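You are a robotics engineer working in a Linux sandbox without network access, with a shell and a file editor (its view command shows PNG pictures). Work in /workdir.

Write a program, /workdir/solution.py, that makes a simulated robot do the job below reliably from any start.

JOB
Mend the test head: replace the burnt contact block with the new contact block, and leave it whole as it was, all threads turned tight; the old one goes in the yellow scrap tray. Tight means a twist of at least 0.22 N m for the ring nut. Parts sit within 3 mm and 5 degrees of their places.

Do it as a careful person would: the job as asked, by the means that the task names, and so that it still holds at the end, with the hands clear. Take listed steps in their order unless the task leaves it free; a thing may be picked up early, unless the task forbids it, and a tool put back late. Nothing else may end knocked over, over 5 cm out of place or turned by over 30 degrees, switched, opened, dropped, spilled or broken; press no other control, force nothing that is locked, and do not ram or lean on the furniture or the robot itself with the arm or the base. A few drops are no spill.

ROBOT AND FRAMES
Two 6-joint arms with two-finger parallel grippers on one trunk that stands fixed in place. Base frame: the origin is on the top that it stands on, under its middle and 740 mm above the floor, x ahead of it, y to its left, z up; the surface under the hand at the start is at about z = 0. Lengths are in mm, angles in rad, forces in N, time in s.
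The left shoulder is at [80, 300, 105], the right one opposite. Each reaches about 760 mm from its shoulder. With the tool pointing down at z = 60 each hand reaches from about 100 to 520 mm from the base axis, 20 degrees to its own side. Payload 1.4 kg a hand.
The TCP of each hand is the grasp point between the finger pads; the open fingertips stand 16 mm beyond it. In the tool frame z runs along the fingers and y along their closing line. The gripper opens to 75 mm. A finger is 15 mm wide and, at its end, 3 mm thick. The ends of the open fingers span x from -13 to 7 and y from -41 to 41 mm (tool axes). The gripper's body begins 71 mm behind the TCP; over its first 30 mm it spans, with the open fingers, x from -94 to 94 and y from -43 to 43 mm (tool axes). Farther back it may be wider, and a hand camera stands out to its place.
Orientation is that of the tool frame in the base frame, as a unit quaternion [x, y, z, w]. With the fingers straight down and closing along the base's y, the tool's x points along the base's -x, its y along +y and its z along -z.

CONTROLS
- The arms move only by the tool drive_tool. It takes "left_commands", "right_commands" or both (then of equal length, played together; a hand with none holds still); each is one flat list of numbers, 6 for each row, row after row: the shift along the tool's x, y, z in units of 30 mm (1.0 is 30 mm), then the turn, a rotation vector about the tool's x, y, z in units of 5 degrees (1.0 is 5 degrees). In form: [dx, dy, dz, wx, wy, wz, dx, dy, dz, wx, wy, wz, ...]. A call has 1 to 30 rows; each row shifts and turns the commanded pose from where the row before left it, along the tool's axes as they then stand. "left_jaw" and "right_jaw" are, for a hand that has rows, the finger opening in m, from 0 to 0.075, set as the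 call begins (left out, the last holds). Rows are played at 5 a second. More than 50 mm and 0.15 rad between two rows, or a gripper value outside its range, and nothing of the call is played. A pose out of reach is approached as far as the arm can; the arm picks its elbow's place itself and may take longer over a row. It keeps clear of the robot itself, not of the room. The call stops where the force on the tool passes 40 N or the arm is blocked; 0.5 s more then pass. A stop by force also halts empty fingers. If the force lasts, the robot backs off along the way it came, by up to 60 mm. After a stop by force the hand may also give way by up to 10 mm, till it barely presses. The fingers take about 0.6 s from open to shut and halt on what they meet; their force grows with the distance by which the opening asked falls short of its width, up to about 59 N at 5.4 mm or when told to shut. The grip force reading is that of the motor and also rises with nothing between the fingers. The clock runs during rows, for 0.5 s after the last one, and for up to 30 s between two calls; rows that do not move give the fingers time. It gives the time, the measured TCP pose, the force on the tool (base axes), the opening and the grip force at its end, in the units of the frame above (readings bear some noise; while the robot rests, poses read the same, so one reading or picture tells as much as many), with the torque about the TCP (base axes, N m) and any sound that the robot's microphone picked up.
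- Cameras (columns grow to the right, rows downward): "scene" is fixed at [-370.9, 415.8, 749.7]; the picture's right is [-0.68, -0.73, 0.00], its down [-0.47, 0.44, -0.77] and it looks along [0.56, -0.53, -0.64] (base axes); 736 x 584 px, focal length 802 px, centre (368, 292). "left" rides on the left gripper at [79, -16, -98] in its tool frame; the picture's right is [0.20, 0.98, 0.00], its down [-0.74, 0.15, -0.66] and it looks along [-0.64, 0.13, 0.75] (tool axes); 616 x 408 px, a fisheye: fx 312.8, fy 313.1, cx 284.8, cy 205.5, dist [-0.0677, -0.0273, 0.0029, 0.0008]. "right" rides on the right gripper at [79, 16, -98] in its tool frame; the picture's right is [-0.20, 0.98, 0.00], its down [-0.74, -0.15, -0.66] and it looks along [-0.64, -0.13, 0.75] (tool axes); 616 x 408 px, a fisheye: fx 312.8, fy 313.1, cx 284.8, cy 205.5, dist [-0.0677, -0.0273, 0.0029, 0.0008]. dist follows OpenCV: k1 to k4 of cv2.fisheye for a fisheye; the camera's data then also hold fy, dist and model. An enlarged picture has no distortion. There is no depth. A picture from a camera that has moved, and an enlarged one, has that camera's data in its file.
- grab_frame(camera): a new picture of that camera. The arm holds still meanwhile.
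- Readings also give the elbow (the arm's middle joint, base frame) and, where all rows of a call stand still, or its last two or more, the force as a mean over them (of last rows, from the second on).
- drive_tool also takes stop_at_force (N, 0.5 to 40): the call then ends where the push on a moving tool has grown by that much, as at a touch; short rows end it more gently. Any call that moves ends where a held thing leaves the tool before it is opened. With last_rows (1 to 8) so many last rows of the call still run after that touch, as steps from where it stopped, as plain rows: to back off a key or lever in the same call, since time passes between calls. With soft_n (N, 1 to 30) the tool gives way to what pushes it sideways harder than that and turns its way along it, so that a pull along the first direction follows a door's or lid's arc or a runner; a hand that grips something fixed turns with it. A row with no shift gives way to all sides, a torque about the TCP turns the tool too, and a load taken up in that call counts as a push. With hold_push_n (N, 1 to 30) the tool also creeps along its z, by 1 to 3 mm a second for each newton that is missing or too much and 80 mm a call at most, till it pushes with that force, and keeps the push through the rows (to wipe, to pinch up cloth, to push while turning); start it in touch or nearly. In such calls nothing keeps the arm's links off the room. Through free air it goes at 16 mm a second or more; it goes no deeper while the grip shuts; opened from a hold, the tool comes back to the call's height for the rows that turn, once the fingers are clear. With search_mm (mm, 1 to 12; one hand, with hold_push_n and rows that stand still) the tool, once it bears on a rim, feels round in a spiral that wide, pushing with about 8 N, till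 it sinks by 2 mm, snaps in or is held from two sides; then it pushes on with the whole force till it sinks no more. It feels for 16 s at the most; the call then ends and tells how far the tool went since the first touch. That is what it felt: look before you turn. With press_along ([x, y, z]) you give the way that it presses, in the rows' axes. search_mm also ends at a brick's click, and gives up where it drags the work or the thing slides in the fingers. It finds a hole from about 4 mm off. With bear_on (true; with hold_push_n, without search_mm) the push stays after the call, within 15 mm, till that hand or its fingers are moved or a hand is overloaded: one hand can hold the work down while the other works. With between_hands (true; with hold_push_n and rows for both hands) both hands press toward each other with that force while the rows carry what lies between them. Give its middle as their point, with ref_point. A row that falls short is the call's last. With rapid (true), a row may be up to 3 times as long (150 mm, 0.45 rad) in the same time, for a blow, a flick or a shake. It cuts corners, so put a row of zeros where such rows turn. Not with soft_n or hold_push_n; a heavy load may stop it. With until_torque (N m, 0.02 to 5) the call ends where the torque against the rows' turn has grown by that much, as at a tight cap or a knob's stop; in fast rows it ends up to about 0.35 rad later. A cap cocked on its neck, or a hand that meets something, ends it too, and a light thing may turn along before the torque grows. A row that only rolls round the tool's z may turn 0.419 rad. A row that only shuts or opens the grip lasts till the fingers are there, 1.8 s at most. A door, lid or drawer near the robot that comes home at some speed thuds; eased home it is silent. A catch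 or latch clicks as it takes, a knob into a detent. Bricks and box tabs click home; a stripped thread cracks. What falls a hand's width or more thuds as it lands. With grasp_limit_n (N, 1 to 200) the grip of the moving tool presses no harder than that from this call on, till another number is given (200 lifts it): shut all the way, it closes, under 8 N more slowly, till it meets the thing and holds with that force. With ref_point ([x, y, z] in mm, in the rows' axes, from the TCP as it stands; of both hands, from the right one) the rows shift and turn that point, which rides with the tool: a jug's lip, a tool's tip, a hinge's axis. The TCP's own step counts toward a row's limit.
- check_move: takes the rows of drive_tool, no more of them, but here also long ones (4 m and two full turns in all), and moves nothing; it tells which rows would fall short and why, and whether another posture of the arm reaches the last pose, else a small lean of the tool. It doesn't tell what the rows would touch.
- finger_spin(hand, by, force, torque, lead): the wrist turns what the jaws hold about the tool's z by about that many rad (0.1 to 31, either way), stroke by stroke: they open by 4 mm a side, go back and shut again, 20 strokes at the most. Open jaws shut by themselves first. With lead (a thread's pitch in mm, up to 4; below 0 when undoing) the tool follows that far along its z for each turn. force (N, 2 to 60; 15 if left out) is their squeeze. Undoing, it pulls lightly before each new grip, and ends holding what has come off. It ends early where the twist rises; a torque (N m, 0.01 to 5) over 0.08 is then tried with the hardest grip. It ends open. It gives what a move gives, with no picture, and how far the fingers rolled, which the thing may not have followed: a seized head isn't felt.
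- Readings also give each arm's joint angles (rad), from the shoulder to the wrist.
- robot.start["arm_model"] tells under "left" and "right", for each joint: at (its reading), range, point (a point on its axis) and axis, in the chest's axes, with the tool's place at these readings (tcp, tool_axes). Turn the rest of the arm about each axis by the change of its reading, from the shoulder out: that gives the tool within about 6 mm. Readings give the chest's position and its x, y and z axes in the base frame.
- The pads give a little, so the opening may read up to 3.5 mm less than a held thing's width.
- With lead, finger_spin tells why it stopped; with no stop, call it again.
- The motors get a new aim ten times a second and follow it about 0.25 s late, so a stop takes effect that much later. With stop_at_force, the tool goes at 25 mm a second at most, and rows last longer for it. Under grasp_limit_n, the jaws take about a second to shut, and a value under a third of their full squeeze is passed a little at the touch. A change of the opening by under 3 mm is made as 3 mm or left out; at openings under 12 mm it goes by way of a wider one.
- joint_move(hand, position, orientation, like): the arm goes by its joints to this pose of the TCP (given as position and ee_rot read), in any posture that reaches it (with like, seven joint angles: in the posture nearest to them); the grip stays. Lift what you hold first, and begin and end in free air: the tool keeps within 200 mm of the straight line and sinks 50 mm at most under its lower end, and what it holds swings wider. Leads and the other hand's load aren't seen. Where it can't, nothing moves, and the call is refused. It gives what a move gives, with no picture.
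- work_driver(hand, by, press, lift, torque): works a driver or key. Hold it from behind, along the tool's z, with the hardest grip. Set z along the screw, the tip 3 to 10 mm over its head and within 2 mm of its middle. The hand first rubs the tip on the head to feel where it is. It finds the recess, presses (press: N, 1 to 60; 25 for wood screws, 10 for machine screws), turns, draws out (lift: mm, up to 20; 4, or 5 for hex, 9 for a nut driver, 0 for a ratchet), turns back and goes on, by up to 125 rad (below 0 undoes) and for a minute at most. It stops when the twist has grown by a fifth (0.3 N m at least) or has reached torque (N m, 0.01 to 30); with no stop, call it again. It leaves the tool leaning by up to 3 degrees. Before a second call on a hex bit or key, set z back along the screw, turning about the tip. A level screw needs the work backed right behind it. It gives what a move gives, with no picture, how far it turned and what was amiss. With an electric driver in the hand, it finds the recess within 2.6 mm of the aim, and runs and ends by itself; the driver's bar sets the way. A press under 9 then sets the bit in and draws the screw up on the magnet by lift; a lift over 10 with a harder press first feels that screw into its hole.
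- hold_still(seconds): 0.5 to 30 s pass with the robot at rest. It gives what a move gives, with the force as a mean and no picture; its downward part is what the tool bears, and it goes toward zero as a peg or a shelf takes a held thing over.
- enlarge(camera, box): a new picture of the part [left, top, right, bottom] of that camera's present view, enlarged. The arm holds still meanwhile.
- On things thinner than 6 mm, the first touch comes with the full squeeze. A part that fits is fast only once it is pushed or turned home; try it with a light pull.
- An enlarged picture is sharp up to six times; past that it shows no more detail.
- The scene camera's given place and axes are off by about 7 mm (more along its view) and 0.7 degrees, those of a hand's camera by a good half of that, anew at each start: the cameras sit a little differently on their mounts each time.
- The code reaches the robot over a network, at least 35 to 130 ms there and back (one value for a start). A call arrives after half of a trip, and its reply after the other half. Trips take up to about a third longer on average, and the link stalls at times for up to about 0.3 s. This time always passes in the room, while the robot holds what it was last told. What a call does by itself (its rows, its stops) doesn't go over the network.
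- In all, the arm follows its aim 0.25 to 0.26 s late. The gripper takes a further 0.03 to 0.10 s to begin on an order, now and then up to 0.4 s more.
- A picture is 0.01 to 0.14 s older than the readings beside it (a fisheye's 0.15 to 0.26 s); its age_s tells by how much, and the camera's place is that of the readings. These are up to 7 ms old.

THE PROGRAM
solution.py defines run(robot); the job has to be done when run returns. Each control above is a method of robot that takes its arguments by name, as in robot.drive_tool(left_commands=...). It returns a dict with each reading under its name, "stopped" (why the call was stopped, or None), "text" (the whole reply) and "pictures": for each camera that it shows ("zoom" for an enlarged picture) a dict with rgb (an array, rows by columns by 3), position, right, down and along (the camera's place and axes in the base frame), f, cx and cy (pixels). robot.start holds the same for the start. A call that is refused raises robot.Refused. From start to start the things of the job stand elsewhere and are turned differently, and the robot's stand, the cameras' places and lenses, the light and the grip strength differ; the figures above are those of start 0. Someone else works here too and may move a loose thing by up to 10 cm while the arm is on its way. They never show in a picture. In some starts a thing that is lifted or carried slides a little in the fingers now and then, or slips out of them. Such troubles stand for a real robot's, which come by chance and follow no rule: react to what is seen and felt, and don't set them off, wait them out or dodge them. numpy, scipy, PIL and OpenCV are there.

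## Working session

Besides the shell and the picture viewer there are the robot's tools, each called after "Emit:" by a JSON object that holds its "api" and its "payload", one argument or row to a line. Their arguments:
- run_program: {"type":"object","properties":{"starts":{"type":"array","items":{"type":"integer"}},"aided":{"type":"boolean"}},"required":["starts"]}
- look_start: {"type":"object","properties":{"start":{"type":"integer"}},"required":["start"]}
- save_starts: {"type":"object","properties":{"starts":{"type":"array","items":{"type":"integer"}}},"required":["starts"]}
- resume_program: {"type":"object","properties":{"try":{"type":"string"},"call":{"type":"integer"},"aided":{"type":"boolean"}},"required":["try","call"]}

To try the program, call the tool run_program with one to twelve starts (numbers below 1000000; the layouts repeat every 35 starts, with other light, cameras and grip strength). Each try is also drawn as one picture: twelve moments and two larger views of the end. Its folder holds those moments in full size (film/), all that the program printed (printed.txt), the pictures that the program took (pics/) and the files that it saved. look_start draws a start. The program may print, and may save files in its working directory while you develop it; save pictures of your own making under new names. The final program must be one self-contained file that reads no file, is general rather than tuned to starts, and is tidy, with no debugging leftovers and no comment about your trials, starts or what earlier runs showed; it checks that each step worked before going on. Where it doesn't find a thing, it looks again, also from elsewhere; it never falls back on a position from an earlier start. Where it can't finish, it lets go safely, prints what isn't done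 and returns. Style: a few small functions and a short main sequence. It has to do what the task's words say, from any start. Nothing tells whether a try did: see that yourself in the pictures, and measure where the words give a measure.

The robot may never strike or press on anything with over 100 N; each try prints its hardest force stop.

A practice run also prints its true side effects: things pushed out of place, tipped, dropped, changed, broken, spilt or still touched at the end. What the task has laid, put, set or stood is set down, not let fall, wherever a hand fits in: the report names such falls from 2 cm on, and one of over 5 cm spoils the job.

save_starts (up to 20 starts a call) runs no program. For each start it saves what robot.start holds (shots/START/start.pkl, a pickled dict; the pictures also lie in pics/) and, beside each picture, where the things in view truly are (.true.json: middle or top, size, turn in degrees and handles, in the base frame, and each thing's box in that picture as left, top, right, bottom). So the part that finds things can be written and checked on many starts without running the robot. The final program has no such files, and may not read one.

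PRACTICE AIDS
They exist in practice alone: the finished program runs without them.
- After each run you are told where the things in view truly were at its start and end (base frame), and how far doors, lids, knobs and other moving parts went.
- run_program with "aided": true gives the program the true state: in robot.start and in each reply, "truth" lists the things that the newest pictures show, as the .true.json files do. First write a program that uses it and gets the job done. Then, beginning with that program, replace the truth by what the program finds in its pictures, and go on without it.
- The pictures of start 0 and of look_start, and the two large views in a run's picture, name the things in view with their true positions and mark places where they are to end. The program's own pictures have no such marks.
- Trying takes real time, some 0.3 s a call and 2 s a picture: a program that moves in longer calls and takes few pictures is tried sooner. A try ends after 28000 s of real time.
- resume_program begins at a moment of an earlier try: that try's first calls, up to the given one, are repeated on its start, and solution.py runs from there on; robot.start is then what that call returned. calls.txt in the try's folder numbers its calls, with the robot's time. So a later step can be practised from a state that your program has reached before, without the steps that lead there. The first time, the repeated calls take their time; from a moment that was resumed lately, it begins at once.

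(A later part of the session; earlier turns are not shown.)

```bash
cd /workdir/dev; wc -l src/*.py; cat src/a_head.py src/b_vision.py
```

```text
  234 src/a_head.py
  234 src/b_vision.py
  201 src/c_arm.py
  169 src/d_cell.py
  156 src/e_find.py
  461 src/f_steps.py
 1455 total
"""Mend the test head: take off hood, ring nut and guide plate, swap the contact block, put all back.

Lengths are in mm, angles in rad, poses are 4 x 4 matrices (or stacks of them) in the base frame.
Things are found by fitting their outlines in the pictures. The hand's camera sees the work and the
fingers together, so every fine move is made relative to what that picture shows.
"""
from dataclasses import dataclass
from functools import partial

import cv2
import numpy as np
from numpy.linalg import inv, norm
from scipy.spatial.transform import Rotation


class Trouble(Exception):
    """A step went wrong and may be tried again."""


class Unfinished(Exception):
    """A step keeps going wrong."""


# ---------------------------------------------------------------- poses

def shift(x=0.0, y=0.0, z=0.0):
    offset = np.stack(np.broadcast_arrays(x, y, z), -1)
    pose = np.tile(np.eye(4), offset.shape[:-1] + (1, 1))
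    pose[..., :3, 3] = offset
    return pose


def turn(x=0.0, y=0.0, z=0.0):
    vector = np.stack(np.broadcast_arrays(x, y, z), -1).astype(float)
    pose = np.tile(np.eye(4), vector.shape[:-1] + (1, 1))
    matrices = Rotation.from_rotvec(vector.reshape(-1, 3)).as_matrix()
    pose[..., :3, :3] = matrices.reshape(vector.shape[:-1] + (3, 3))
    return pose


def apply(pose, points):
    """The points (n x 3) of the pose's own frame in the frame that the pose stands in."""
    return np.asarray(points, float) @ np.swapaxes(pose[..., :3, :3], -1, -2) + pose[..., None, :3, 3]


def step_between(start, end):
    """Shift and rotation vector from start to end, in the axes of start."""
    step = inv(start) @ end
    return np.r_[step[:3, 3], Rotation.from_matrix(step[:3, :3]).as_rotvec()]


def stepped(pose, step):
    return pose @ shift(*step[:3]) @ turn(*step[3:])


def attitude(pose):
    return shift(*-pose[:3, 3]) @ pose


def yaw_of(pose):
    return np.arctan2(pose[..., 1, 0] - pose[..., 0, 1], pose[..., 0, 0] + pose[..., 1, 1])


def tilt_of(pose):
    return np.arccos(np.clip(pose[..., 2, 2], -1, 1))


def wrap(angle):
    return (angle + np.pi) % (2 * np.pi) - np.pi


def circle(count):
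    return np.arange(count) * 2 * np.pi / count


def combinations(*values):
    return [grid.ravel() for grid in np.meshgrid(*values)]


def to_line(points, start, end):
    """The distance of the points from the line between start and end."""
    line, offset = np.subtract(end, start), points - start
    share = np.clip((offset * line).sum(-1) / (line * line).sum(-1), 0, 1)
    return norm(offset - share[..., None] * line, axis=-1)


DOWN = turn(y=np.pi)


# ---------------------------------------------------------------- the things of the job

def disc(radius, z, x=0.0, y=0.0):
    angles = circle(48)
    return np.c_[x + radius * np.cos(angles), y + radius * np.sin(angles), np.full(48, z)]


def box(xs, ys, zs, fillet=0.0):
    corners = np.array([(x, y, z) for x in xs for y in ys for z in zs], float)
    if not fillet:
        return corners
    arc = np.linspace(0, np.pi / 2, 6)
    octant = np.array([(np.cos(u) * np.cos(v), np.sin(u) * np.cos(v), np.sin(v)) for u in arc for v in arc])
    outward = np.sign(corners - corners.mean(0))
    return (corners[:, None] + outward[:, None] * (octant - 1) * fillet).reshape(-1, 3)


def fingers(width):
    """The outlines of both fingers in the tool frame."""
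    edges = []
    for side in (1, -1):
        tip, middle, root = ([(back, side * (width / 2 + inset), z), (front, side * (width / 2 + inset), z),
                              (front, side * (width / 2 + thickness), z)]
                             for z, back, front, inset, thickness in
                             ((16, -6.2, 6, 0, 2.75), (-10.1, -26.2, 6.4, 0, 7), (-30, -47.2, 6.1, 2.2, 15.5)))
        edges += [(np.array(tip + middle), 'dark', '!dark'), (np.array(middle + root), 'dark', '!dark')]
    return edges


def hand_points(width):
    """Points on the underside of fingers, gripper and camera in the tool frame."""
    levels = ((16, (-6, 6), width / 2 + 3), (-10, (-27, 7), width / 2 + 7), (-30, (-48, -20, 7), width / 2 + 16),
              (-55, (-94, -60, -25, 7), width / 2 + 28), (-71, (-94, -47, 0, 47), 43), (-84, (94,), 43))
    return np.array([(x, side * y, z) for z, xs, y in levels for x in xs for side in (-1, 0, 1)])


def hand_balls(width, outward):
    """The hand as balls: their middles in the tool frame and their radii."""
    finger = [(-3, -4, 3, 16), (-5, 4, -29, 18), (-1, 14, -63, 17), (-67, 2, -59, 33)]
    return np.array([(x, side * (y + width / 2), z, radius) for x, y, z, radius in finger for side in (-1, 1)]
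                    + [(81, -20 * outward, -98, 22), (-40, 0, -104, 45)])


def moved(edges, pose):
    return [(apply(pose, corners), inside, outside) for corners, inside, outside in edges]


@dataclass(eq=False)
class Thing:
    """A thing's own frame lies under its middle, with the head's axes when it sits in its place."""
    name: str
    colour: str
    edges: list                 # convex bodies or flat marks: (corners, colour inside, colour outside)
    footprint: tuple            # half length, half width and the radius that is added around them
    height: float
    yaws: int = 1               # in so many turns its outline is tried; 1 for what looks alike all round
    seat: float = 0.0           # the height of its foot on the head
    waist: float = 0.0          # the height over its foot at which it is gripped
    width: float = 0.0          # the diameter that is gripped; 0 for the blocks, taken across either side
    falls: tuple = ()           # the turns that lay it on its other faces
    most_pitch: float = np.pi   # how far from its axis the fingers may come at it
    pose: np.ndarray = None

    @property
    def body(self):
        return np.concatenate([corners for corners, _, _ in self.edges])

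    @property
    def middle(self):
        return apply(self.pose, [(0, 0, self.height / 2)])[0]

    @property
    def top(self):
        return apply(self.pose, np.r_[self.body, [(0, 0, self.height)]])[:, 2].max()

    @property
    def upright(self):
        return tilt_of(self.pose) < .5

    @property
    def opening(self):
        return np.clip(self.width + 20, HALF_OPEN, OPEN)

    def lowest(self, poses):
        return apply(poses, self.body)[..., 2].min(-1)


UPSIDE_DOWN, ON_ITS_SIDE = turn(x=np.pi), turn(x=np.pi / 2)


def faces(outline, height, colour, slot=()):
    """The marks on the bottom and the top of a part that goes on the dowels."""
    holes = [disc(3.45, 0, 4, -11), disc(2.45, 0, 4, 11), *slot]
    marks = [(outline, 'crease', colour)] + [(hole, 'hole', colour) for hole in holes]
    return marks + moved(marks, shift(z=height))


def contact_block(name, colour):
    edges = [(box((-12, 12), (-17, 17), (0, 12)), colour, '!' + colour),
             *faces(box((-12, 12), (-17, 17), (0,)), 12, colour)]
    falls = (UPSIDE_DOWN, *ON_ITS_SIDE @ turn(z=circle(4)))
    return Thing(name, colour, edges, (12, 17, 0), 21, yaws=12, seat=44, waist=6, falls=falls)


def guide_plate():
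    edges = [(np.r_[disc(24, 0), disc(24, 9)], 'amber', '!amber'),
             *faces(disc(24, 0), 9, 'amber', [box((-10.25, -6.75), (-13.5, 13.5), (0,))])]
    return Thing('guide plate', 'amber', edges, (0, 0, 24), 9, yaws=24, seat=56, waist=4.5, width=48,
                 falls=(UPSIDE_DOWN,))


def ring_nut():
    edges = [(disc(21.1, 31), '!blue', 'blue'), (disc(21.1, 27), '!blue', 'blue'), (disc(25, 0), '!blue', 'blue'),
             (np.r_[disc(28.8, 0), disc(29, 29.8), disc(28, 31)], 'blue', '!blue')]
    return Thing('ring nut', 'blue', edges, (0, 0, 29), 31, seat=38.2, waist=18, width=58,
                 falls=(UPSIDE_DOWN, ON_ITS_SIDE))


def dust_hood():
    edges = [(np.r_[disc(10.5, 42.6), disc(10.5, 64), disc(10, 64.5)], 'red', '!red'),
             (np.r_[disc(34, 0), disc(34, 41.6), disc(33, 42.6)], 'red', '!red')]
    return Thing('dust hood', 'red', edges, (0, 0, 34), 65, seat=34, waist=54, width=21,
                 falls=(ON_ITS_SIDE,), most_pitch=.8)


def test_head():
    edges = [(box((-50, -44), (-14, 14), (34.2,)), 'orange', 'pale'),
             (box((-55, 55), (-60, 60), (3, 34), 4.2), 'pale', 'table'),
             (box((-45, 45), (-78, 78), (0, 3)), 'pale', 'table')]
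    return Thing('test head', 'pale', edges, (62, 60, 0), 34)


def dowels():
    return Thing('dowels', 'pale', [(np.r_[disc(24, 0), disc(24, 10), disc(18, 31)], 'pale', 'pale')], (0, 0, 20), 31, seat=34)


def scrap_tray():
    edges = [(box((-60, 60), (-47.5, 47.5), (0, 22), 3), 'yellow', '!yellow')]
    return Thing('scrap tray', 'yellow', edges, (60, 48, 0), 22, yaws=12)


OPEN, HALF_OPEN = 75, 54
FINGERTIPS = 6                  # so many of the hand's points, the first, are its fingertips
THREAD_PITCH = 1.5
LEAFLET_FOOT, LEAFLET_SLOPE, LEAFLET_HEIGHT, LEAFLET_HALF_WIDTH = -96.5, 1.715, 265, 210


# ---------------------------------------------------------------- pictures

TABLE_RGB = np.array([78, 120, 118], np.float32)
COLOURS = {                     # ranges of hue (degrees), saturation and value once the table looks like TABLE_RGB
    'table': (160, 198, .22, .6, .12, 1), 'pale': (0, 360, 0, .24, .27, 1), 'dark': (0, 360, 0, .3, 0, .29),
    'red': (-15, 12, .4, 1, .1, 1), 'orange': (10, 32, .5, 1, .4, 1), 'brown': (8, 40, .3, .68, .1, .55),
    'amber': (28, 48, .55, 1, .18, 1), 'yellow': (44, 62, .5, 1, .18, 1), 'green': (105, 152, .45, 1, .1, 1),
    'blue': (200, 245, .3, 1, .1, 1)}


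def hsv(image):
    return cv2.split(cv2.cvtColor(image.astype(np.float32) / 255, cv2.COLOR_RGB2HSV))


def colour_gains(picture):
    """The factors that undo a camera's brightness and colour cast, judged by the table."""
    image = cv2.GaussianBlur(picture['rgb'].astype(np.float32), (0, 0), 1)
    hue, saturation, value = hsv(image)
    table = (hue > 145) & (hue < 205) & (saturation > .2) & (value > .15)
    return TABLE_RGB / np.median(image[table], 0) if table.sum() > 2000 else np.ones(3, np.float32)


class View:
    """A picture with its camera. `screens` lists convex bodies that stand before what is looked for."""

    def __init__(self, picture, gains, correction=np.eye(4)):
        self.image = cv2.GaussianBlur(picture['rgb'].astype(np.float32), (0, 0), .8) * gains
        self.hsv = hsv(self.image)
        self.focal = np.array([picture['f'], picture.get('fy', picture['f'])])
        self.centre = np.array([picture['cx'], picture['cy']]) - .5
        self.fisheye = picture.get('dist')
        axes = np.array([picture['right'], picture['down'], picture['along']], float).T
        self.pose = correction @ shift(*picture['position']) @ turn(*Rotation.from_matrix(axes).as_rotvec())
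        self.eye = self.pose[:3, 3]
        self.screens, self.masks = [], {}

    def flatten(self, points):
        local = (points - self.eye) @ self.pose[:3, :3]
        return local[..., :2] / np.maximum(local[..., 2:], 1e-3)

    def bend(self, angle):
        return angle * (1 + sum(k * angle ** (2 * i + 2) for i, k in enumerate(self.fisheye)))

    def pixels(self, points):
        flat = self.flatten(points)
        if self.fisheye is not None:
            radius = norm(flat, axis=-1, keepdims=True) + 1e-9
            flat = flat / radius * np.where(radius < 3.5, self.bend(np.arctan(radius)), 9)
        return flat * self.focal + self.centre

    def point_at(self, pixel, z):
        """Where the pixel's ray is at the height z."""
        flat = (pixel - self.centre) / self.focal
        if self.fisheye is not None:
            radius, angles = norm(flat) + 1e-9, np.linspace(0, 1.3, 400)
            flat = flat / radius * np.tan(np.interp(radius, self.bend(angles), angles))
        ray = self.pose[:3, :3] @ np.r_[flat, 1]
        return self.eye + ray * (z - self.eye[2]) / min(ray[2], -1e-3)

    def mask(self, colour):
        if colour[0] == '!':
            return 1 - self.mask(colour[1:])
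        if colour not in self.masks:
            (hue, saturation, value), (h0, h1, s0, s1, v0, v1) = self.hsv, COLOURS[colour]
            self.masks[colour] = (((hue - h0) % 360 <= h1 - h0) & (saturation >= s0) & (saturation <= s1)
                                  & (value >= v0) & (value <= v1 + (v1 == 1))).astype(np.float32)
        return self.masks[colour]

    def shows(self, colour, points):
        """For each of the points (m x n x 3): 1 where the picture has that colour, else 0."""
        return sample(self.mask(colour), self.pixels(points))

    def hull(self, points):
        """The silhouette of a convex body: its corners' numbers and their places in an undistorted picture."""
        flat = self.flatten(points) * self.focal[0]
        order = cv2.convexHull(flat.astype(np.float32), returnPoints=False).ravel()
        return order, flat[order]


def sample(image, pixels):
    return cv2.remap(image, np.clip(pixels, -9, 9999).astype(np.float32), None, cv2.INTER_LINEAR)


def depth_in(hull, points):
    """How far the points lie within the silhouette."""
    rim = np.roll(hull, -1, 0) - hull
    offset = points[:, None] - hull
    return ((offset[..., 1] * rim[:, 0] - offset[..., 0] * rim[:, 1]) / (norm(rim, axis=1) + 1e-9)).min(1)


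def faces_away(mark, middle, eye):
    """Whether a flat mark on a body with that middle is turned away from the eye."""
    normal = np.cross(mark[1] - mark[0], mark[2] - mark[0])
    sight = (eye - mark[0]) / norm(eye - mark[0])
    return normal @ sight * np.sign(normal @ (mark[0] - middle)) < .2 * norm(normal)


def outline(view, pose, edges):
    """Points along the outlines that can be seen, with the direction and the outline's number of each."""
    screens = [view.hull(body)[1] for body in view.screens]
    hulls = [view.hull(apply(pose, corners)) for corners, _, _ in edges]
    eye, found = apply(inv(pose), [view.eye])[0], []
    for number, ((corners, inside, outside), (order, hull)) in enumerate(zip(edges, hulls)):
        is_mark = inside in ('hole', 'crease')
        if is_mark and faces_away(corners, edges[0][0].mean(0), eye):
            continue
        sides = np.roll(hull, -1, 0) - hull
        ends = np.r_[0, np.cumsum(norm(sides, axis=1))]
        count = int(np.clip(ends[-1] / 5, 10, 250))
        along = np.interp((np.arange(count) + .5) / count * ends[-1], ends, np.arange(len(ends)))
        side, share = along.astype(int) % len(order), along[:, None] % 1
        places, visible = hull[side] + share * sides[side], np.full(count, True)
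        for screen in screens:
            visible &= depth_in(screen, places) < -3
        for other, (_, *colours) in enumerate(edges):       # bodies of a colour merge, openings narrow each other
            if other != number and colours == [inside, outside] and not is_mark:
                depth = depth_in(hulls[other][1], places)
                visible &= depth > 0 if inside[0] == '!' else depth < -3
        first, last = corners[order[side]], corners[np.roll(order, -1)[side]]
        direction = (last - first) / (norm(last - first, axis=1, keepdims=True) + 1e-9)
        found.append(np.c_[first + share * (last - first), direction, np.full(count, number)][visible])
    found = np.concatenate(found)
    pixels = view.pixels(apply(pose, found[:, :3]))
    found = found[((pixels > 4) & (pixels < np.array(view.image.shape[1::-1]) - 5)).all(1)]
    return found[:, :3], found[:, 3:6], found[:, 6].astype(int)


def edge_scores(view, lines, inside, outside):
    """How much each place on these lines of pixels looks like that edge; four pixels at each end drop out."""
    def sides(values):
        count = values.shape[1] - 8
        return [sum(values[:, i:i + count] for i in range(first, first + 4)) / 4 for first in (0, 5)]

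    before, after = sides(sample(view.mask(outside), lines))
    if inside in ('hole', 'crease'):
        dim, bright = sides(np.log(sample(view.image, lines).max(2) + 8))
        if inside == 'hole':
            return np.tanh((bright - dim) / .2) * (after > .4)
        return np.tanh(abs(bright - dim) / .1) * np.minimum(before, after) * (lines.shape[1] < 28)
    before = sides(sample(view.mask(inside), lines))[0]
    return np.minimum(before, after) + .1 * (before + after - 2)


def find_edges(view, pixels, along, numbers, edges, reach):
    """Look across the outline for its edge within reach: the places, their normals and whether one was found."""
    normals = np.c_[along[:, 1], -along[:, 0]]
    offsets = np.arange(-reach - 4, reach + 5)
    lines = pixels[:, None] + normals[:, None] * offsets[:, None]
    scores = np.zeros((len(pixels), 2 * reach + 1))
    for number in np.unique(numbers):
        scores[numbers == number] = edge_scores(view, lines[numbers == number], *edges[number][1:])
    best = np.argmax(scores - .25 * abs(offsets[4:-4]) / reach, 1)
    places = pixels + normals * (best - reach)[:, None]
    fine = np.arange(-3.5, 3.6, .5)
    for _ in range(2):
        line = places[:, None] + normals[:, None] * fine[:, None]
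        profile = sum(sample(view.image, line + along[:, None] * side) for side in (-1.5, 0, 1.5))
        contrast = profile[:, -2:].mean(1) - profile[:, :2].mean(1)
        slope = np.maximum(np.einsum('ijk,ik->ij', np.diff(profile, axis=1), contrast), 0) ** 2
        places = places + normals * ((slope * (fine[1:] - .25)).sum(1) / (slope.sum(1) + 1e-9))[:, None]
    return places, normals, scores[np.arange(len(pixels)), best] > .55


def fit(view, start, edges, spread, reaches=(30, 20, 12, 6, 4, 3)):
    """The pose near start that lays the outlines on the picture, and how well they match, from 0 to 1.

    spread tells how far the pose may be from start: three shifts and three turns in its own axes.
    """
    pose, stiffness = start, np.array(spread, float) ** -2
    nudges = np.array([stepped(np.eye(4), 1e-4 * axis) for axis in np.eye(6)])
    for reach in reaches:
        points, directions, numbers = outline(view, pose, edges)
        if len(points) < 10:
            return pose, 0.0
        pixels = view.pixels(apply(pose, points))
        along = view.pixels(apply(pose, points + .1 * directions)) - pixels
        along /= norm(along, axis=1, keepdims=True) + 1e-12
        places, normals, found = find_edges(view, pixels, along, numbers, edges, reach)
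        for tolerance in np.maximum(reach * np.array([.7, .35, .18]), .6):
            misses = ((view.pixels(apply(pose, points)) - places) * normals).sum(-1)
            slopes = (((view.pixels(apply(pose @ nudges, points)) - places) * normals).sum(-1) - misses) / 1e-4
            weighted = slopes * found / (1 + (misses / tolerance) ** 2) ** 2 / max(reach / 3, 1) ** 2
            pull = weighted @ misses + stiffness * step_between(start, pose)
            pose = stepped(pose, -np.linalg.solve(weighted @ slopes.T + np.diag(stiffness), pull))
    matches = found & (abs(misses) < 1.2)
    counted = [n for n in np.unique(numbers) if edges[n][1] != 'crease']
    weights = [np.sqrt(np.sum(numbers == n)) for n in counted]
    return pose, np.average([matches[numbers == n].mean() for n in counted], weights=weights) if counted else 0.0


def blobs(view, thing):
    """The middle pixel of each patch that has the thing's colour and roughly its size."""
    mask = cv2.morphologyEx(view.mask(thing.colour).round().astype(np.uint8), cv2.MORPH_CLOSE, np.ones((3, 3)))
    _, _, stats, centres = cv2.connectedComponentsWithStats(mask)
    found = []
    for area, centre in zip(stats[1:, cv2.CC_STAT_AREA], centres[1:]):
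        if area >= 40:
            silhouette = cv2.convexHull(view.pixels(view.point_at(centre, 20) + thing.body).astype(np.float32))
            if .12 < area / (cv2.contourArea(silhouette) + 1) < 3.5:
                found.append(centre)
    return found


def is_printed(view, pixel, leaflet):
    """Whether the pixel lies on the leaflet, which shows the parts in their colours."""
    ends = apply(inv(leaflet), [view.eye, view.point_at(pixel, 0)])
    near, far = ends[:, 0] - LEAFLET_FOOT - ends[:, 2] / LEAFLET_SLOPE
    crossing = ends[0] + (ends[1] - ends[0]) * near / (near - far)
    return near < 0 < far and abs(crossing[1]) < LEAFLET_HALF_WIDTH + 15


def leaflet_score(views, poses):
    """For each pose of the leaflet: how well the pictures show paper on it and bare table along its foot."""
    across = np.linspace(-1, 1, 15) * (LEAFLET_HALF_WIDTH - 12)
    paper = [(LEAFLET_FOOT + z / LEAFLET_SLOPE, y, z) for z in (8, 25, 70, 150, 240) for y in across]
    beside = [(LEAFLET_FOOT + z / LEAFLET_SLOPE, side * (LEAFLET_HALF_WIDTH + 15), z)
              for z in (10, 30, 50, 70, 90) for side in (-1, 1)]
    table = beside + [(LEAFLET_FOOT - gap, y, 0) for gap in (8, 25) for y in across]
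    paper, table = apply(poses, paper), apply(poses, table)
    return sum((view.shows('pale', paper) * .3 - view.shows('table', paper)).sum(1)
               + (view.shows('table', table) * .6).sum(1) for view in views)


def find_leaflet(views):
    """A search over the table in front of the robot, from coarse to fine."""
    best = np.array([450.0, 0, 0])
    for span, counts in (((160, 450, .5), (17, 31, 11)), ((30, 45, .1), (13, 13, 11))):
        grid = np.meshgrid(*[np.linspace(-s, s, n) for s, n in zip(span, counts)])
        x, y, yaw = (best + np.stack(grid, -1).reshape(-1, 3)).T
        number = np.argmax(leaflet_score(views, shift(x, y) @ turn(z=yaw)))
        best = np.array([x[number], y[number], yaw[number]])
    return shift(*best[:2]) @ turn(z=best[2])
```

```bash
cd /workdir/dev; cat src/c_arm.py src/d_cell.py
```

```text
# ---------------------------------------------------------------- an arm

ROW_UNITS = np.r_[[30.0] * 3, [np.radians(5)] * 3]
WRIST = shift(-44, 0, -166.25)
WRIST_MOTOR = box((40, 72, 105), (-32, 0, 32), (-31, 35))      # it sticks out from the wrist, away from the base
FINGER_BOX, WORK_BOX = [165, 110, 405, 350], [150, 10, 430, 290]


def subdivided(path, stride, swing):
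    """The path with poses put in, so that no step is longer than stride or turns by more than swing."""
    poses = [path[0]]
    for start, end in zip(path, path[1:]):
        step = step_between(start, end)
        count = int(max(norm(step[:3]) / stride, norm(step[3:]) / swing)) + 1
        poses += [stepped(start, step * (i + 1) / count) for i in range(count)]
    return poses


class Arm:
    """One arm with its camera. Its poses are the readings, set level by what the camera has seen."""

    def __init__(self, robot, side):
        self.robot, self.side = robot, side
        self.outward = 1 if side == 'left' else -1
        self.base = np.array([60.0, 300.0 * self.outward, 0.0])
        self.gains = colour_gains(robot.start['pictures'][side])
        self.lean = np.zeros(2)             # by how much the readings are out of level, along and across the arm
        self.table = 0.0                    # the height at which this arm finds the table
        self.mount = np.eye(4)              # where the camera finds the fingers, against where they should be
        self.held, self.grip = None, None   # the thing in the hand and its pose in the tool frame
        self.held_width = 0.0
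        self.resting = False
        self.read(robot.start)

    def read(self, reply):
        self.reading = (shift(*reply[self.side + '_position'])
                        @ turn(*Rotation.from_quat(reply[self.side + '_ee_rot']).as_rotvec()))
        self.width = reply[self.side + '_width']
        self.moment = np.array(reply[self.side + '_moment'])
        return reply

    @property
    def pose(self):
        return self.leaned(self.reading, -1)

    def azimuth(self, poses):
        return np.arctan2(poses[..., 1, 3] - self.base[1], poses[..., 0, 3] - self.base[0])

    def leaned(self, poses, sign=1):
        """The readings that belong to these poses, or with sign -1 the other way round."""
        heading = turn(z=self.azimuth(poses))
        result = heading @ turn(*sign * self.lean) @ inv(heading) @ poses
        result[..., :3, 3] = poses[..., :3, 3]
        return result

    def level_on(self, seen):
        """Take the pose of something that is known to stand level as level, and return it anew."""
        relative = inv(self.pose) @ seen
        up = (turn(z=-self.azimuth(self.reading)) @ seen)[:3, 2]
        self.lean = self.lean + (-up[1], up[0])
        return self.pose @ relative

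    def at(self, azimuth, radius, z, yaw=0.0, tilt_x=0.0, tilt_y=0.0):
        """The hand's pose in cylinder coordinates round the arm's base; yaw 0 has the camera on the inside."""
        return shift(*self.base) @ turn(z=azimuth) @ shift(radius, 0, z) @ turn(tilt_x, tilt_y) @ turn(z=yaw) @ DOWN

    def coordinates(self, pose):
        azimuth = self.azimuth(pose)
        local = turn(z=-azimuth) @ shift(*-self.base) @ pose @ DOWN
        tilt = np.array([-local[1, 2], local[0, 2]]) / np.sinc(tilt_of(local) / np.pi)
        return np.r_[azimuth, local[0, 3], local[2, 3], yaw_of(local), tilt]

    def slack(self, poses):
        """How far the joints stay from their limits at these poses; below zero, a pose is out of reach."""
        upper, fore, crank = 264, 252.24, .2402
        wrist = shift(*-self.base) @ self.leaned(poses) @ WRIST
        wrist = turn(z=-np.arctan2(wrist[..., 1, 3], wrist[..., 0, 3])) @ wrist
        lean = np.arctan2(wrist[..., 0, 2], -wrist[..., 2, 2])
        out, up = wrist[..., 0, 3] - 20 - 74 * np.sin(lean), wrist[..., 2, 3] - 105 + 74 * np.cos(lean)
        span = np.hypot(out, up)
        elbow = np.arccos(np.clip((upper ** 2 + fore ** 2 - span ** 2) / (2 * upper * fore), -1, 1))
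        forearm = np.arctan2(up, out) - np.arcsin(np.clip(upper * np.sin(elbow) / span, -1, 1))
        return np.minimum.reduce([crank - .035 + lean - forearm, elbow - crank - .09, (2.7 - elbow) / 3,
                                  (2.059 - abs(yaw_of(wrist @ DOWN))) / 2])

    def clearance(self, poses, balls):
        """How far these balls on the tool and the wrist's motor stay from both bases, the mast and its pole."""
        wrist = poses @ WRIST
        heading = turn(z=self.azimuth(wrist))
        motor = apply(heading, [(64, 0, -8)]) + wrist[..., None, :3, 3]
        middles, radii = np.concatenate([apply(poses, balls[:, :3]), motor], -2), np.r_[balls[:, 3], 36]
        shoulder, other_base = self.base + apply(heading, [(15, 0, 107)]), self.base * (1, -1, 1)
        body = [(self.base, shoulder, 49), (shoulder, self.base + (0, 0, 250), 10),
                (other_base, other_base + (0, 0, 300), 60), ((0, 0, 0), (0, 0, 44), 47), ((0, 0, 70), (-190, 0, 670), 22)]
        return np.min([to_line(middles, start, end) - radius - radii for start, end, radius in body], (0, -1))

    def awkwardness(self, poses, balls):
        """A cost for hand poses near the joints' limits or the robot's own body; inf for the impossible."""
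        slack, clearance = self.slack(poses), self.clearance(poses, balls)
        costs = .12 / np.maximum(slack, .02) + np.maximum(30 - clearance, 0) ** 2 / 100
        return np.where((slack > 0) & (clearance > -12), costs, np.inf)

    def hull_points(self, poses, points):
        """These points of the tool frame and those of the wrist's motor, for the hand at each of the poses."""
        wrist = poses @ WRIST
        motor = apply(turn(z=self.azimuth(wrist)), WRIST_MOTOR) + wrist[..., None, :3, 3]
        return np.concatenate([apply(poses, points), motor], -2)

    def rows(self, path):
        readings = self.leaned(np.array(path))
        return np.array([step_between(a, b) for a, b in zip(readings, readings[1:])]) / ROW_UNITS

    def can_follow(self, path):
        """Ask the robot whether it would get along the path."""
        picks = np.unique(np.linspace(0, len(path) - 1, 29).round().astype(int))
        rows = self.rows([self.pose, *np.array(path)[picks]])
        try:
            reply = self.robot.check_move(**{self.side + '_commands': rows.ravel().tolist()})
        except self.robot.Refused:
            return False
        return 'fall short' not in reply['text']

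    def drive(self, rows, **options):
        """Play the rows and tell whether they were stopped."""
        self.resting = False
        for first in range(0, len(rows), 30):
            commands = {self.side + '_commands': np.ravel(rows[first:first + 30]).tolist()}
            stopped = self.read(self.robot.drive_tool(**commands, **options))['stopped']
            self.check_load()
            if stopped:
                return True
        return False

    def check_load(self):
        if self.held and abs(self.width - self.held_width) > 6:
            lost, self.held = self.held, None
            lost.pose = self.pose @ self.grip
            raise Trouble(f'the {lost.name} has left the fingers')

    def follow(self, path, stride=35, swing=.14, **options):
        return self.drive(self.rows(subdivided([self.pose, *path], stride, swing)), **options)

    def settle(self, pose, within=.7, tries=4):
        """The soft joints stop short of an aim, so what is left is commanded again. Return the distance left."""
        for _ in range(tries):
            error = step_between(self.pose, pose)
            if norm(error[:3]) < within and norm(error[3:]) < within / 100:
                break
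            self.follow([pose], stride=12)
        return norm(step_between(self.pose, pose)[:3])

    def lower(self, depth, force):
        """Go straight down, at most by depth; tell whether something was met."""
        return self.follow([shift(z=-depth) @ self.pose], stop_at_force=force)

    def lift(self, height):
        self.follow([shift(z=height) @ self.pose], stride=8)

    def jaws(self, width, **options):
        self.drive(np.zeros((2, 6)), **{self.side + '_jaw': min(width, OPEN) / 1000}, **options)

    def open_to(self, width):
        if not self.held and abs(self.width - width) > 3:
            self.jaws(width)

    def release(self):
        thing, self.held = self.held, None
        thing.pose = self.pose @ self.grip
        self.jaws(self.width + 16)

    def view_of(self, picture):
        view = View(picture, self.gains, self.pose @ inv(self.mount) @ inv(self.reading))
        view.screens = [corners for corners, _, _ in moved(fingers(self.width + 1), self.pose)]
        return view

    def look(self, zoom=None):
        self.read(self.robot.hold_still(seconds=.5))
        self.check_load()
        reply = self.robot.enlarge(camera=self.side, box=zoom) if zoom else self.robot.grab_frame(camera=self.side)
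        return self.view_of(reply['pictures']['zoom' if zoom else self.side])

    def calibrate(self):
        """Find out how the camera sits on the hand, from the open fingers in its picture."""
        view = self.look(FINGER_BOX)
        view.screens = []
        seen, match = fit(view, self.pose, fingers(self.width), (4, 4, 4, .004, .004, .004),
                          (50, 40, 30, 20, 12, 6, 4, 3))
        if match > .35:
            self.mount = self.mount @ inv(self.pose) @ seen
        return match > .35

    def find_grip(self, view):
        """Measure where the held thing sits in the hand, for it may slide there."""
        thing, twist = self.held, .1 if self.held.yaws > 1 else 1e-4
        seen, match = fit(view, self.pose, moved(thing.edges, self.grip), (4, 1, 4, .02, .08, twist))
        if match > .4:
            self.grip = inv(self.pose) @ seen @ self.grip
        view.screens += [corners for corners, _, _ in moved(thing.edges, self.pose @ self.grip)]
        return match > .4


# ---------------------------------------------------------------- the workplace

LOWEST_TRAVEL = 45              # whatever is carried stays this high, clear of all that lies flat on the table
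HEAD_CLEAR = 76                 # a part's foot is clear of all that is on the head at this height
LEAFLET_DOUBT = 22              # how far the leaflet may stand from where it is seen
DETOURS = np.transpose(combinations(*[[0, -25, 25, -50, 50, -75, 75, -100, 100]] * 2))     # across and along the arm


class Cell:
    """Both arms and what is known of the table."""

    def __init__(self, robot):
        self.robot = robot
        self.arms = [Arm(robot, 'left'), Arm(robot, 'right')]
        self.scene_gains = colour_gains(robot.start['pictures']['scene'])
        self.head, self.dowels, self.tray = test_head(), dowels(), scrap_tray()
        self.hood, self.nut, self.plate = dust_hood(), ring_nut(), guide_plate()
        self.old_block = contact_block('burnt contact block', 'brown')
        self.new_block = contact_block('new contact block', 'green')
        self.stack = [self.old_block, self.plate, self.nut, self.hood]      # what is on the head, from below
        self.things = [self.head, self.dowels, self.tray, self.new_block, *self.stack]
        self.leaflet = None
        self.failed_grasps = []
        self.cells = np.stack(np.meshgrid(np.arange(-60, 501, 10), np.arange(-660, 661, 10), [0.0]), -1)[:, :, 0]
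        self.bare = np.zeros(self.cells.shape[:2], np.float32)              # 1 where bare table has been seen

    @property
    def on_head(self):
        return [self.dowels, *self.stack]

    def put_head(self, pose):
        self.head.pose = pose
        for part in self.on_head:
            part.pose = pose @ shift(z=part.seat)

    def note_table(self, view):
        near = norm(self.cells - view.eye, axis=-1) < 3 * view.eye[2]
        self.bare = np.maximum(self.bare, near * view.shows('table', self.cells).round())

    def scene_view(self):
        return View(self.robot.grab_frame(camera='scene')['pictures']['scene'], self.scene_gains)

    def nearest_arm(self, thing):
        return min(self.arms, key=lambda arm: norm(thing.pose[:2, 3] - arm.base[:2]) + 40 * arm.resting)

    def ground(self, points, margin, headroom=0.0, without=()):
        """The height of what stands under the points (-inf for the table), everything widened by margin."""
        def distance(middle, yaw, length, width):
            local = (points[..., :2] - middle[:2]) @ turn(z=yaw)[:2, :2]
            beyond = abs(local) - (length, width)
            return local[..., 0], norm(np.maximum(beyond, 0), axis=-1) + np.minimum(beyond.max(-1), 0)

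        depth, gap = distance(self.leaflet[:3, 3], yaw_of(self.leaflet), -LEAFLET_FOOT, LEAFLET_HALF_WIDTH)
        board = np.clip((depth - LEAFLET_FOOT + margin + LEAFLET_DOUBT) * LEAFLET_SLOPE, 0, LEAFLET_HEIGHT)
        height = np.where(gap < margin + LEAFLET_DOUBT, board, -np.inf)
        for thing in self.things:
            if thing.pose is not None and thing not in without:
                length, width, radius = thing.footprint
                gap = distance(thing.middle, yaw_of(thing.pose), length, width)[1] - radius
                over = (abs(gap + 2) - 2 if thing is self.tray else gap) < margin
                top = thing.top + headroom * (1 if thing in self.on_head else 2)
                height = np.where(over, np.maximum(height, top), height)
        return height

    def route(self, arm, start, goal, load):
        """The best way for the hand with its load, round things rather than over them; None if there is none."""
        first, last = arm.coordinates(start), arm.coordinates(goal)
        count = int(max(norm(goal[:2, 3] - start[:2, 3]), 200 * norm(last[3:] - first[3:])) / 25) + 4
        azimuth, radius, z, *turns = np.linspace(first, last, count).T[..., None]
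        z[1:-1] = z.min()
        from_ends = np.minimum(np.arange(count), np.arange(count)[::-1])[:, None, None]

        def raised(detours, extra=0):
            """The poses at these detours, as high as they have to be, and whether the load hangs over something."""
            poses = arm.at(azimuth + detours[..., 0] / radius, radius + detours[..., 1], z, *turns)
            points = arm.hull_points(poses, load.points)
            ground = self.ground(points, np.minimum(4 + 5 * from_ends, 18) + extra, 9, [load.thing])
            floor = np.maximum(ground, arm.table + np.minimum(25 + 10 * from_ends, LOWEST_TRAVEL))
            over = np.isfinite(ground[..., :len(load.rim)]).any(-1)
            return shift(z=np.maximum((floor - points[..., 2]).max(-1), 0)) @ poses, over

        (poses, _), (roomy, over) = raised(DETOURS), raised(DETOURS, 20)
        costs = arm.awkwardness(poses, load.balls) / 2 + poses[..., 2, 3] / 10 + roomy[..., 2, 3] / 25 + 2 * over
        chain = cheapest_chain(poses[..., :2, 3], costs)
        if chain is None:
            return None
        detours = DETOURS[chain].astype(float)
        detours[1:-1] = (detours[:-2] + 2 * detours[1:-1] + detours[2:]) / 4
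        path = raised(detours[:, None])[0][:, 0]
        apart = abs(np.subtract.outer(np.arange(count), np.arange(count)))
        path[:, 2, 3] = (path[:, 2, 3] - 18 * np.maximum(apart - 1, 0)).max(1)
        return [*path, path[-1], goal] if arm.slack(path[1:]).min() > 0 else None

    def find_route(self, arm, *legs):
        """A way that the arm can follow, or None. Each leg is a goal and the load that is taken there."""
        path = [arm.pose]
        for goal, load in legs:
            route = self.route(arm, path[-1], goal, load)
            if not route or not arm.can_follow(path + route):
                return None
            path += route
        return path[1:]

    def go(self, arm, goals, costs):
        """Go to the cheapest of the goals that can be reached, and return its number."""
        for number in cheapest(costs, 25):
            path = self.find_route(arm, (goals[number], Load(arm, arm.width, arm.held, arm.grip)))
            if path:
                if arm.follow(path):
                    raise Trouble(f'the {arm.side} arm was stopped on its way')
                return number
        raise Trouble(f'no way was found for the {arm.side} arm')

    def rest(self, arm):
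        if not arm.resting:
            azimuth, radius = combinations([.6, .9, .3, 1.2], [235, 200, 270])
            goals = arm.at(azimuth * arm.outward, radius, 135)
            self.go(arm, goals, self.costs(arm, goals, OPEN) + np.arange(len(goals)))
            arm.resting = True

    def make_room_for(self, arm):
        self.rest(self.arms[arm is self.arms[0]])

    def travel(self, arm, goals, costs):
        self.make_room_for(arm)
        return self.go(arm, goals, costs)

    def costs(self, arm, poses, width, rise=0.0, without=()):
        """How awkward these hand poses are, from which the hand also has to rise; inf for the impossible."""
        balls = hand_balls(width, arm.outward)
        costs = np.maximum(arm.awkwardness(poses, balls), arm.awkwardness(shift(z=rise) @ poses, balls))
        possible = np.isfinite(costs)
        points = arm.hull_points(poses[possible], hand_points(width))
        touching, close = ((self.ground(points, margin, without=[arm.held, *without]) > points[..., 2] - 2).any(-1)
                           for margin in (3, 14))
        costs[possible] += np.where(touching, np.inf, 2.0 * close)
        return costs


class Load:
    """The room that a hand takes up, with the thing that it may hold, as points and as balls in the tool frame."""

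    def __init__(self, arm, width, thing=None, grip=None):
        self.thing, self.rim, self.balls = thing, np.zeros((0, 3)), hand_balls(width, arm.outward)
        if thing:
            radius = norm(thing.footprint)
            self.rim = apply(grip, np.r_[disc(radius, 0)[::6], disc(radius, thing.height)[::12]])
            self.balls = np.r_[self.balls, [(*self.rim.mean(0), radius)]]
        self.points = np.r_[self.rim, hand_points(width)]


def cheapest(costs, count):
    return [number for number in np.argsort(costs)[:count] if np.isfinite(costs[number])]


def cheapest_chain(places, costs):
    """One place of each row, from the first of the first row to the first of the last, in short steps."""
    total, choices = np.where(np.arange(costs.shape[1]), np.inf, 0), []
    for before, after, cost in zip(places, places[1:], costs[1:]):
        strides = norm(after[:, None] - before, axis=-1)
        options = total + np.where(strides < 42, (strides / 25) ** 2, np.inf)
        choices.append(options.argmin(1))
        total = options.min(1) + cost
    chain = [0]
    for choice in reversed(choices):
        chain.insert(0, choice[chain[0]])
    return chain if np.isfinite(total[0]) else None
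```

```bash
cd /workdir/dev; cat src/e_find.py
```

```text
# ---------------------------------------------------------------- finding things

def sightings(cell, view, thing, table=0.0):
    """Rough places of the thing by its colour, on the table or on the head, the nearest to its last one first."""
    places = []
    for pixel in blobs(view, thing):
        if not is_printed(view, pixel, cell.leaflet):
            for foot in [thing.seat] if thing in cell.stack else [0, cell.head.height, 60]:
                place = view.point_at(pixel, table + foot + .35 * thing.height) - (0, 0, .35 * thing.height)
                on_head = cell.head.pose is not None and norm(place[:2] - cell.head.pose[:2, 3]) < 75
                within_reach = min(norm(place - arm.base) for arm in cell.arms) < 520 and place[0] > -80
                if within_reach and (on_head or not foot or thing in cell.stack):
                    places.append(place)
    last = (200, 0, 0) if thing.pose is None else thing.pose[:3, 3]
    return sorted(places, key=lambda place: norm(place - last))


def best_fit(view, thing, places, attitudes):
    """The pose that matches best, and how well, when the thing is tried in each attitude at each place."""
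    middles = shift(*np.transpose(places)) @ shift(z=thing.height / 2)
    starts = (middles[:, None] @ attitudes.reshape(-1, 4, 4)).reshape(-1, 4, 4) @ shift(z=-thing.height / 2)
    twist = .3 if thing.yaws > 1 else 1e-4
    rough = sorted((fit(view, start, thing.edges, (15, 15, 10, .06, .06, twist), (20, 10, 6, 4)) for start in starts),
                   key=lambda result: -result[1])
    return max((fit(view, start, thing.edges, (15, 15, 10, .15, .15, twist), (12, 8, 6, 4, 3, 3))
                for start, _ in rough[:5]), key=lambda result: result[1])


def spot(cell, arm, thing):
    """Look for a loose thing with the hand's camera and note how it lies; tell whether it was seen."""
    view = arm.look()
    cell.note_table(view)
    view.screens += [apply(other.pose, other.body) for other in (cell.hood, cell.nut)
                     if other is not thing and other is not arm.held
                     and norm(other.middle - view.eye) < norm(thing.middle - view.eye)]
    if arm.held:
        arm.find_grip(view)
    places = sightings(cell, view, thing, arm.table)[:4]
    upright = turn(z=yaw_of(thing.pose) + circle(thing.yaws))
    fallen = [turn(z=circle(max(thing.yaws, 12))) @ fall for fall in thing.falls]
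    pose, match = None, 0.0
    for attitudes in (attitude(thing.pose), upright, np.array(fallen)):
        if places and len(attitudes) and match < .85:
            other, other_match = best_fit(view, thing, places, attitudes)
            if other_match > match + .05:
                pose, match = other, other_match
    if match > .5:
        thing.pose = pose
    return match > .5


def look_at(cell, arm, place):
    """Take the hand to where its camera has a good view of that place."""
    yaw, back, up = combinations(circle(18), (0, 35, 70), (0, -25, 25))
    goals = shift(*place) @ shift(z=95 + up) @ turn(z=arm.azimuth(shift(*place)) + yaw) @ DOWN @ shift(back)
    if arm.width < HALF_OPEN:
        arm.open_to(HALF_OPEN)
    cell.travel(arm, goals, cell.costs(arm, goals, arm.width) + abs(wrap(yaw)) + back / 25 + abs(up) / 15)


def search_places(cell, thing):
    """Where to look for a thing: where it was, where the scene camera sees its colour, then all over the table."""
    if thing.pose is not None:
        yield thing.pose[:3, 3].copy()
    for arm in cell.arms:
        if not arm.held:
            cell.rest(arm)
    yield from sightings(cell, cell.scene_view(), thing)[:3]
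    last = next((known.pose[:3, 3].copy() for known in (thing, cell.head) if known.pose is not None), np.zeros(3))
    sweep = [arm.at(azimuth * arm.outward, radius, 0)[:3, 3] for arm in cell.arms
             for azimuth, radius in ((-1.6, 230), (-1, 330), (-.7, 200), (-.2, 280), (.5, 230), (1.2, 200), (1.8, 200))]
    yield from sorted(sweep, key=lambda place: norm(place - last))


def seek(cell, thing, glance=spot):
    """Find the thing with the camera of the nearer hand, and return that arm."""
    for place in search_places(cell, thing):
        thing.pose = shift(*place) @ (np.eye(4) if thing.pose is None else attitude(thing.pose))
        arm = cell.nearest_arm(thing)
        try:
            look_at(cell, arm, place)
        except Trouble:
            continue
        if glance(cell, arm, thing):
            return arm
    raise Unfinished(f'the {thing.name} was not found')


def measure_head(cell, arm, view, rough):
    """Fit the head in the picture and note its pose; tell whether it matched."""
    covers = [part.body * (1.1, 1.1, 1) + (0, 0, part.seat) for part in cell.on_head]
    screens, pose = view.screens, cell.head.pose
    spread = (20, 20, 15, .08, .08, .08) if rough else (4, 4, 4, .02, .02, .03)
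    for reaches in ((45, 35, 25), (20, 12, 6, 4, 3)) if rough else ((20, 12, 6, 4, 3),):
        view.screens = screens + [apply(pose, cover) for cover in covers]
        pose, match = fit(view, pose, cell.head.edges, spread, reaches)
    view.screens = screens
    if match > .65:
        cell.put_head(arm.level_on(pose))
        arm.table = cell.head.pose[2, 3]
    return match > .65


def see_head(cell, arm, rough=False):
    """Measure the head and what the hand holds: finely in an enlarged picture, roughly in a whole one."""
    for whole in (rough, True):
        view = arm.look(None if whole else WORK_BOX)
        if arm.held and not arm.find_grip(view):
            raise Trouble(f'the {arm.held.name} is not where it should be in the hand')
        if measure_head(cell, arm, view, whole):
            return view
    raise Trouble('the head was not recognised')


def spot_hood_on_head(cell, arm, hood):
    view = arm.look()
    cell.note_table(view)
    for place in sightings(cell, view, hood, arm.table)[:3]:
        cell.put_head(shift(*place) @ shift(z=-hood.seat))
        if measure_head(cell, arm, view, rough=True):
            return True
    return False


def back_away(cell, arm):
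    """Get a hand clear of the leaflet, beside which or before which it may stand."""
    depth, across = (inv(cell.leaflet) @ arm.pose)[:2, 3]
    beside = depth > LEAFLET_FOOT + 20 and abs(across) < LEAFLET_HALF_WIDTH + 140
    aside, back = np.sign(across) * 80 * beside * cell.leaflet[:3, 1], -70 * cell.leaflet[:3, 0]
    arm.follow([shift(*aside) @ arm.pose, shift(*aside + back) @ arm.pose], **{arm.side + '_jaw': OPEN / 1000})


def survey(cell):
    """Get the hands away from the leaflet, set up their cameras, and find the things of the job."""
    pictures = cell.robot.start['pictures']
    views = [View(pictures['scene'], cell.scene_gains)] + [arm.view_of(pictures[arm.side]) for arm in cell.arms]
    cell.leaflet = find_leaflet(views)
    for place in sightings(cell, views[0], cell.hood)[:1]:
        cell.put_head(shift(*place) @ shift(z=-cell.hood.seat))
    for arm in cell.arms:
        back_away(cell, arm)
    for arm in cell.arms:
        cell.rest(arm)
        if not arm.calibrate():
            raise Unfinished(f'the {arm.side} camera does not show the fingers')
        views.append(arm.look())
    views.append(cell.scene_view())
    cell.leaflet = find_leaflet(views)
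    for view in views:
        cell.note_table(view)
        for thing in (cell.tray, cell.new_block):
            for place in sightings(cell, view, thing)[:thing.pose is None]:
                thing.pose = shift(*place)
    seek(cell, cell.hood, spot_hood_on_head)
```

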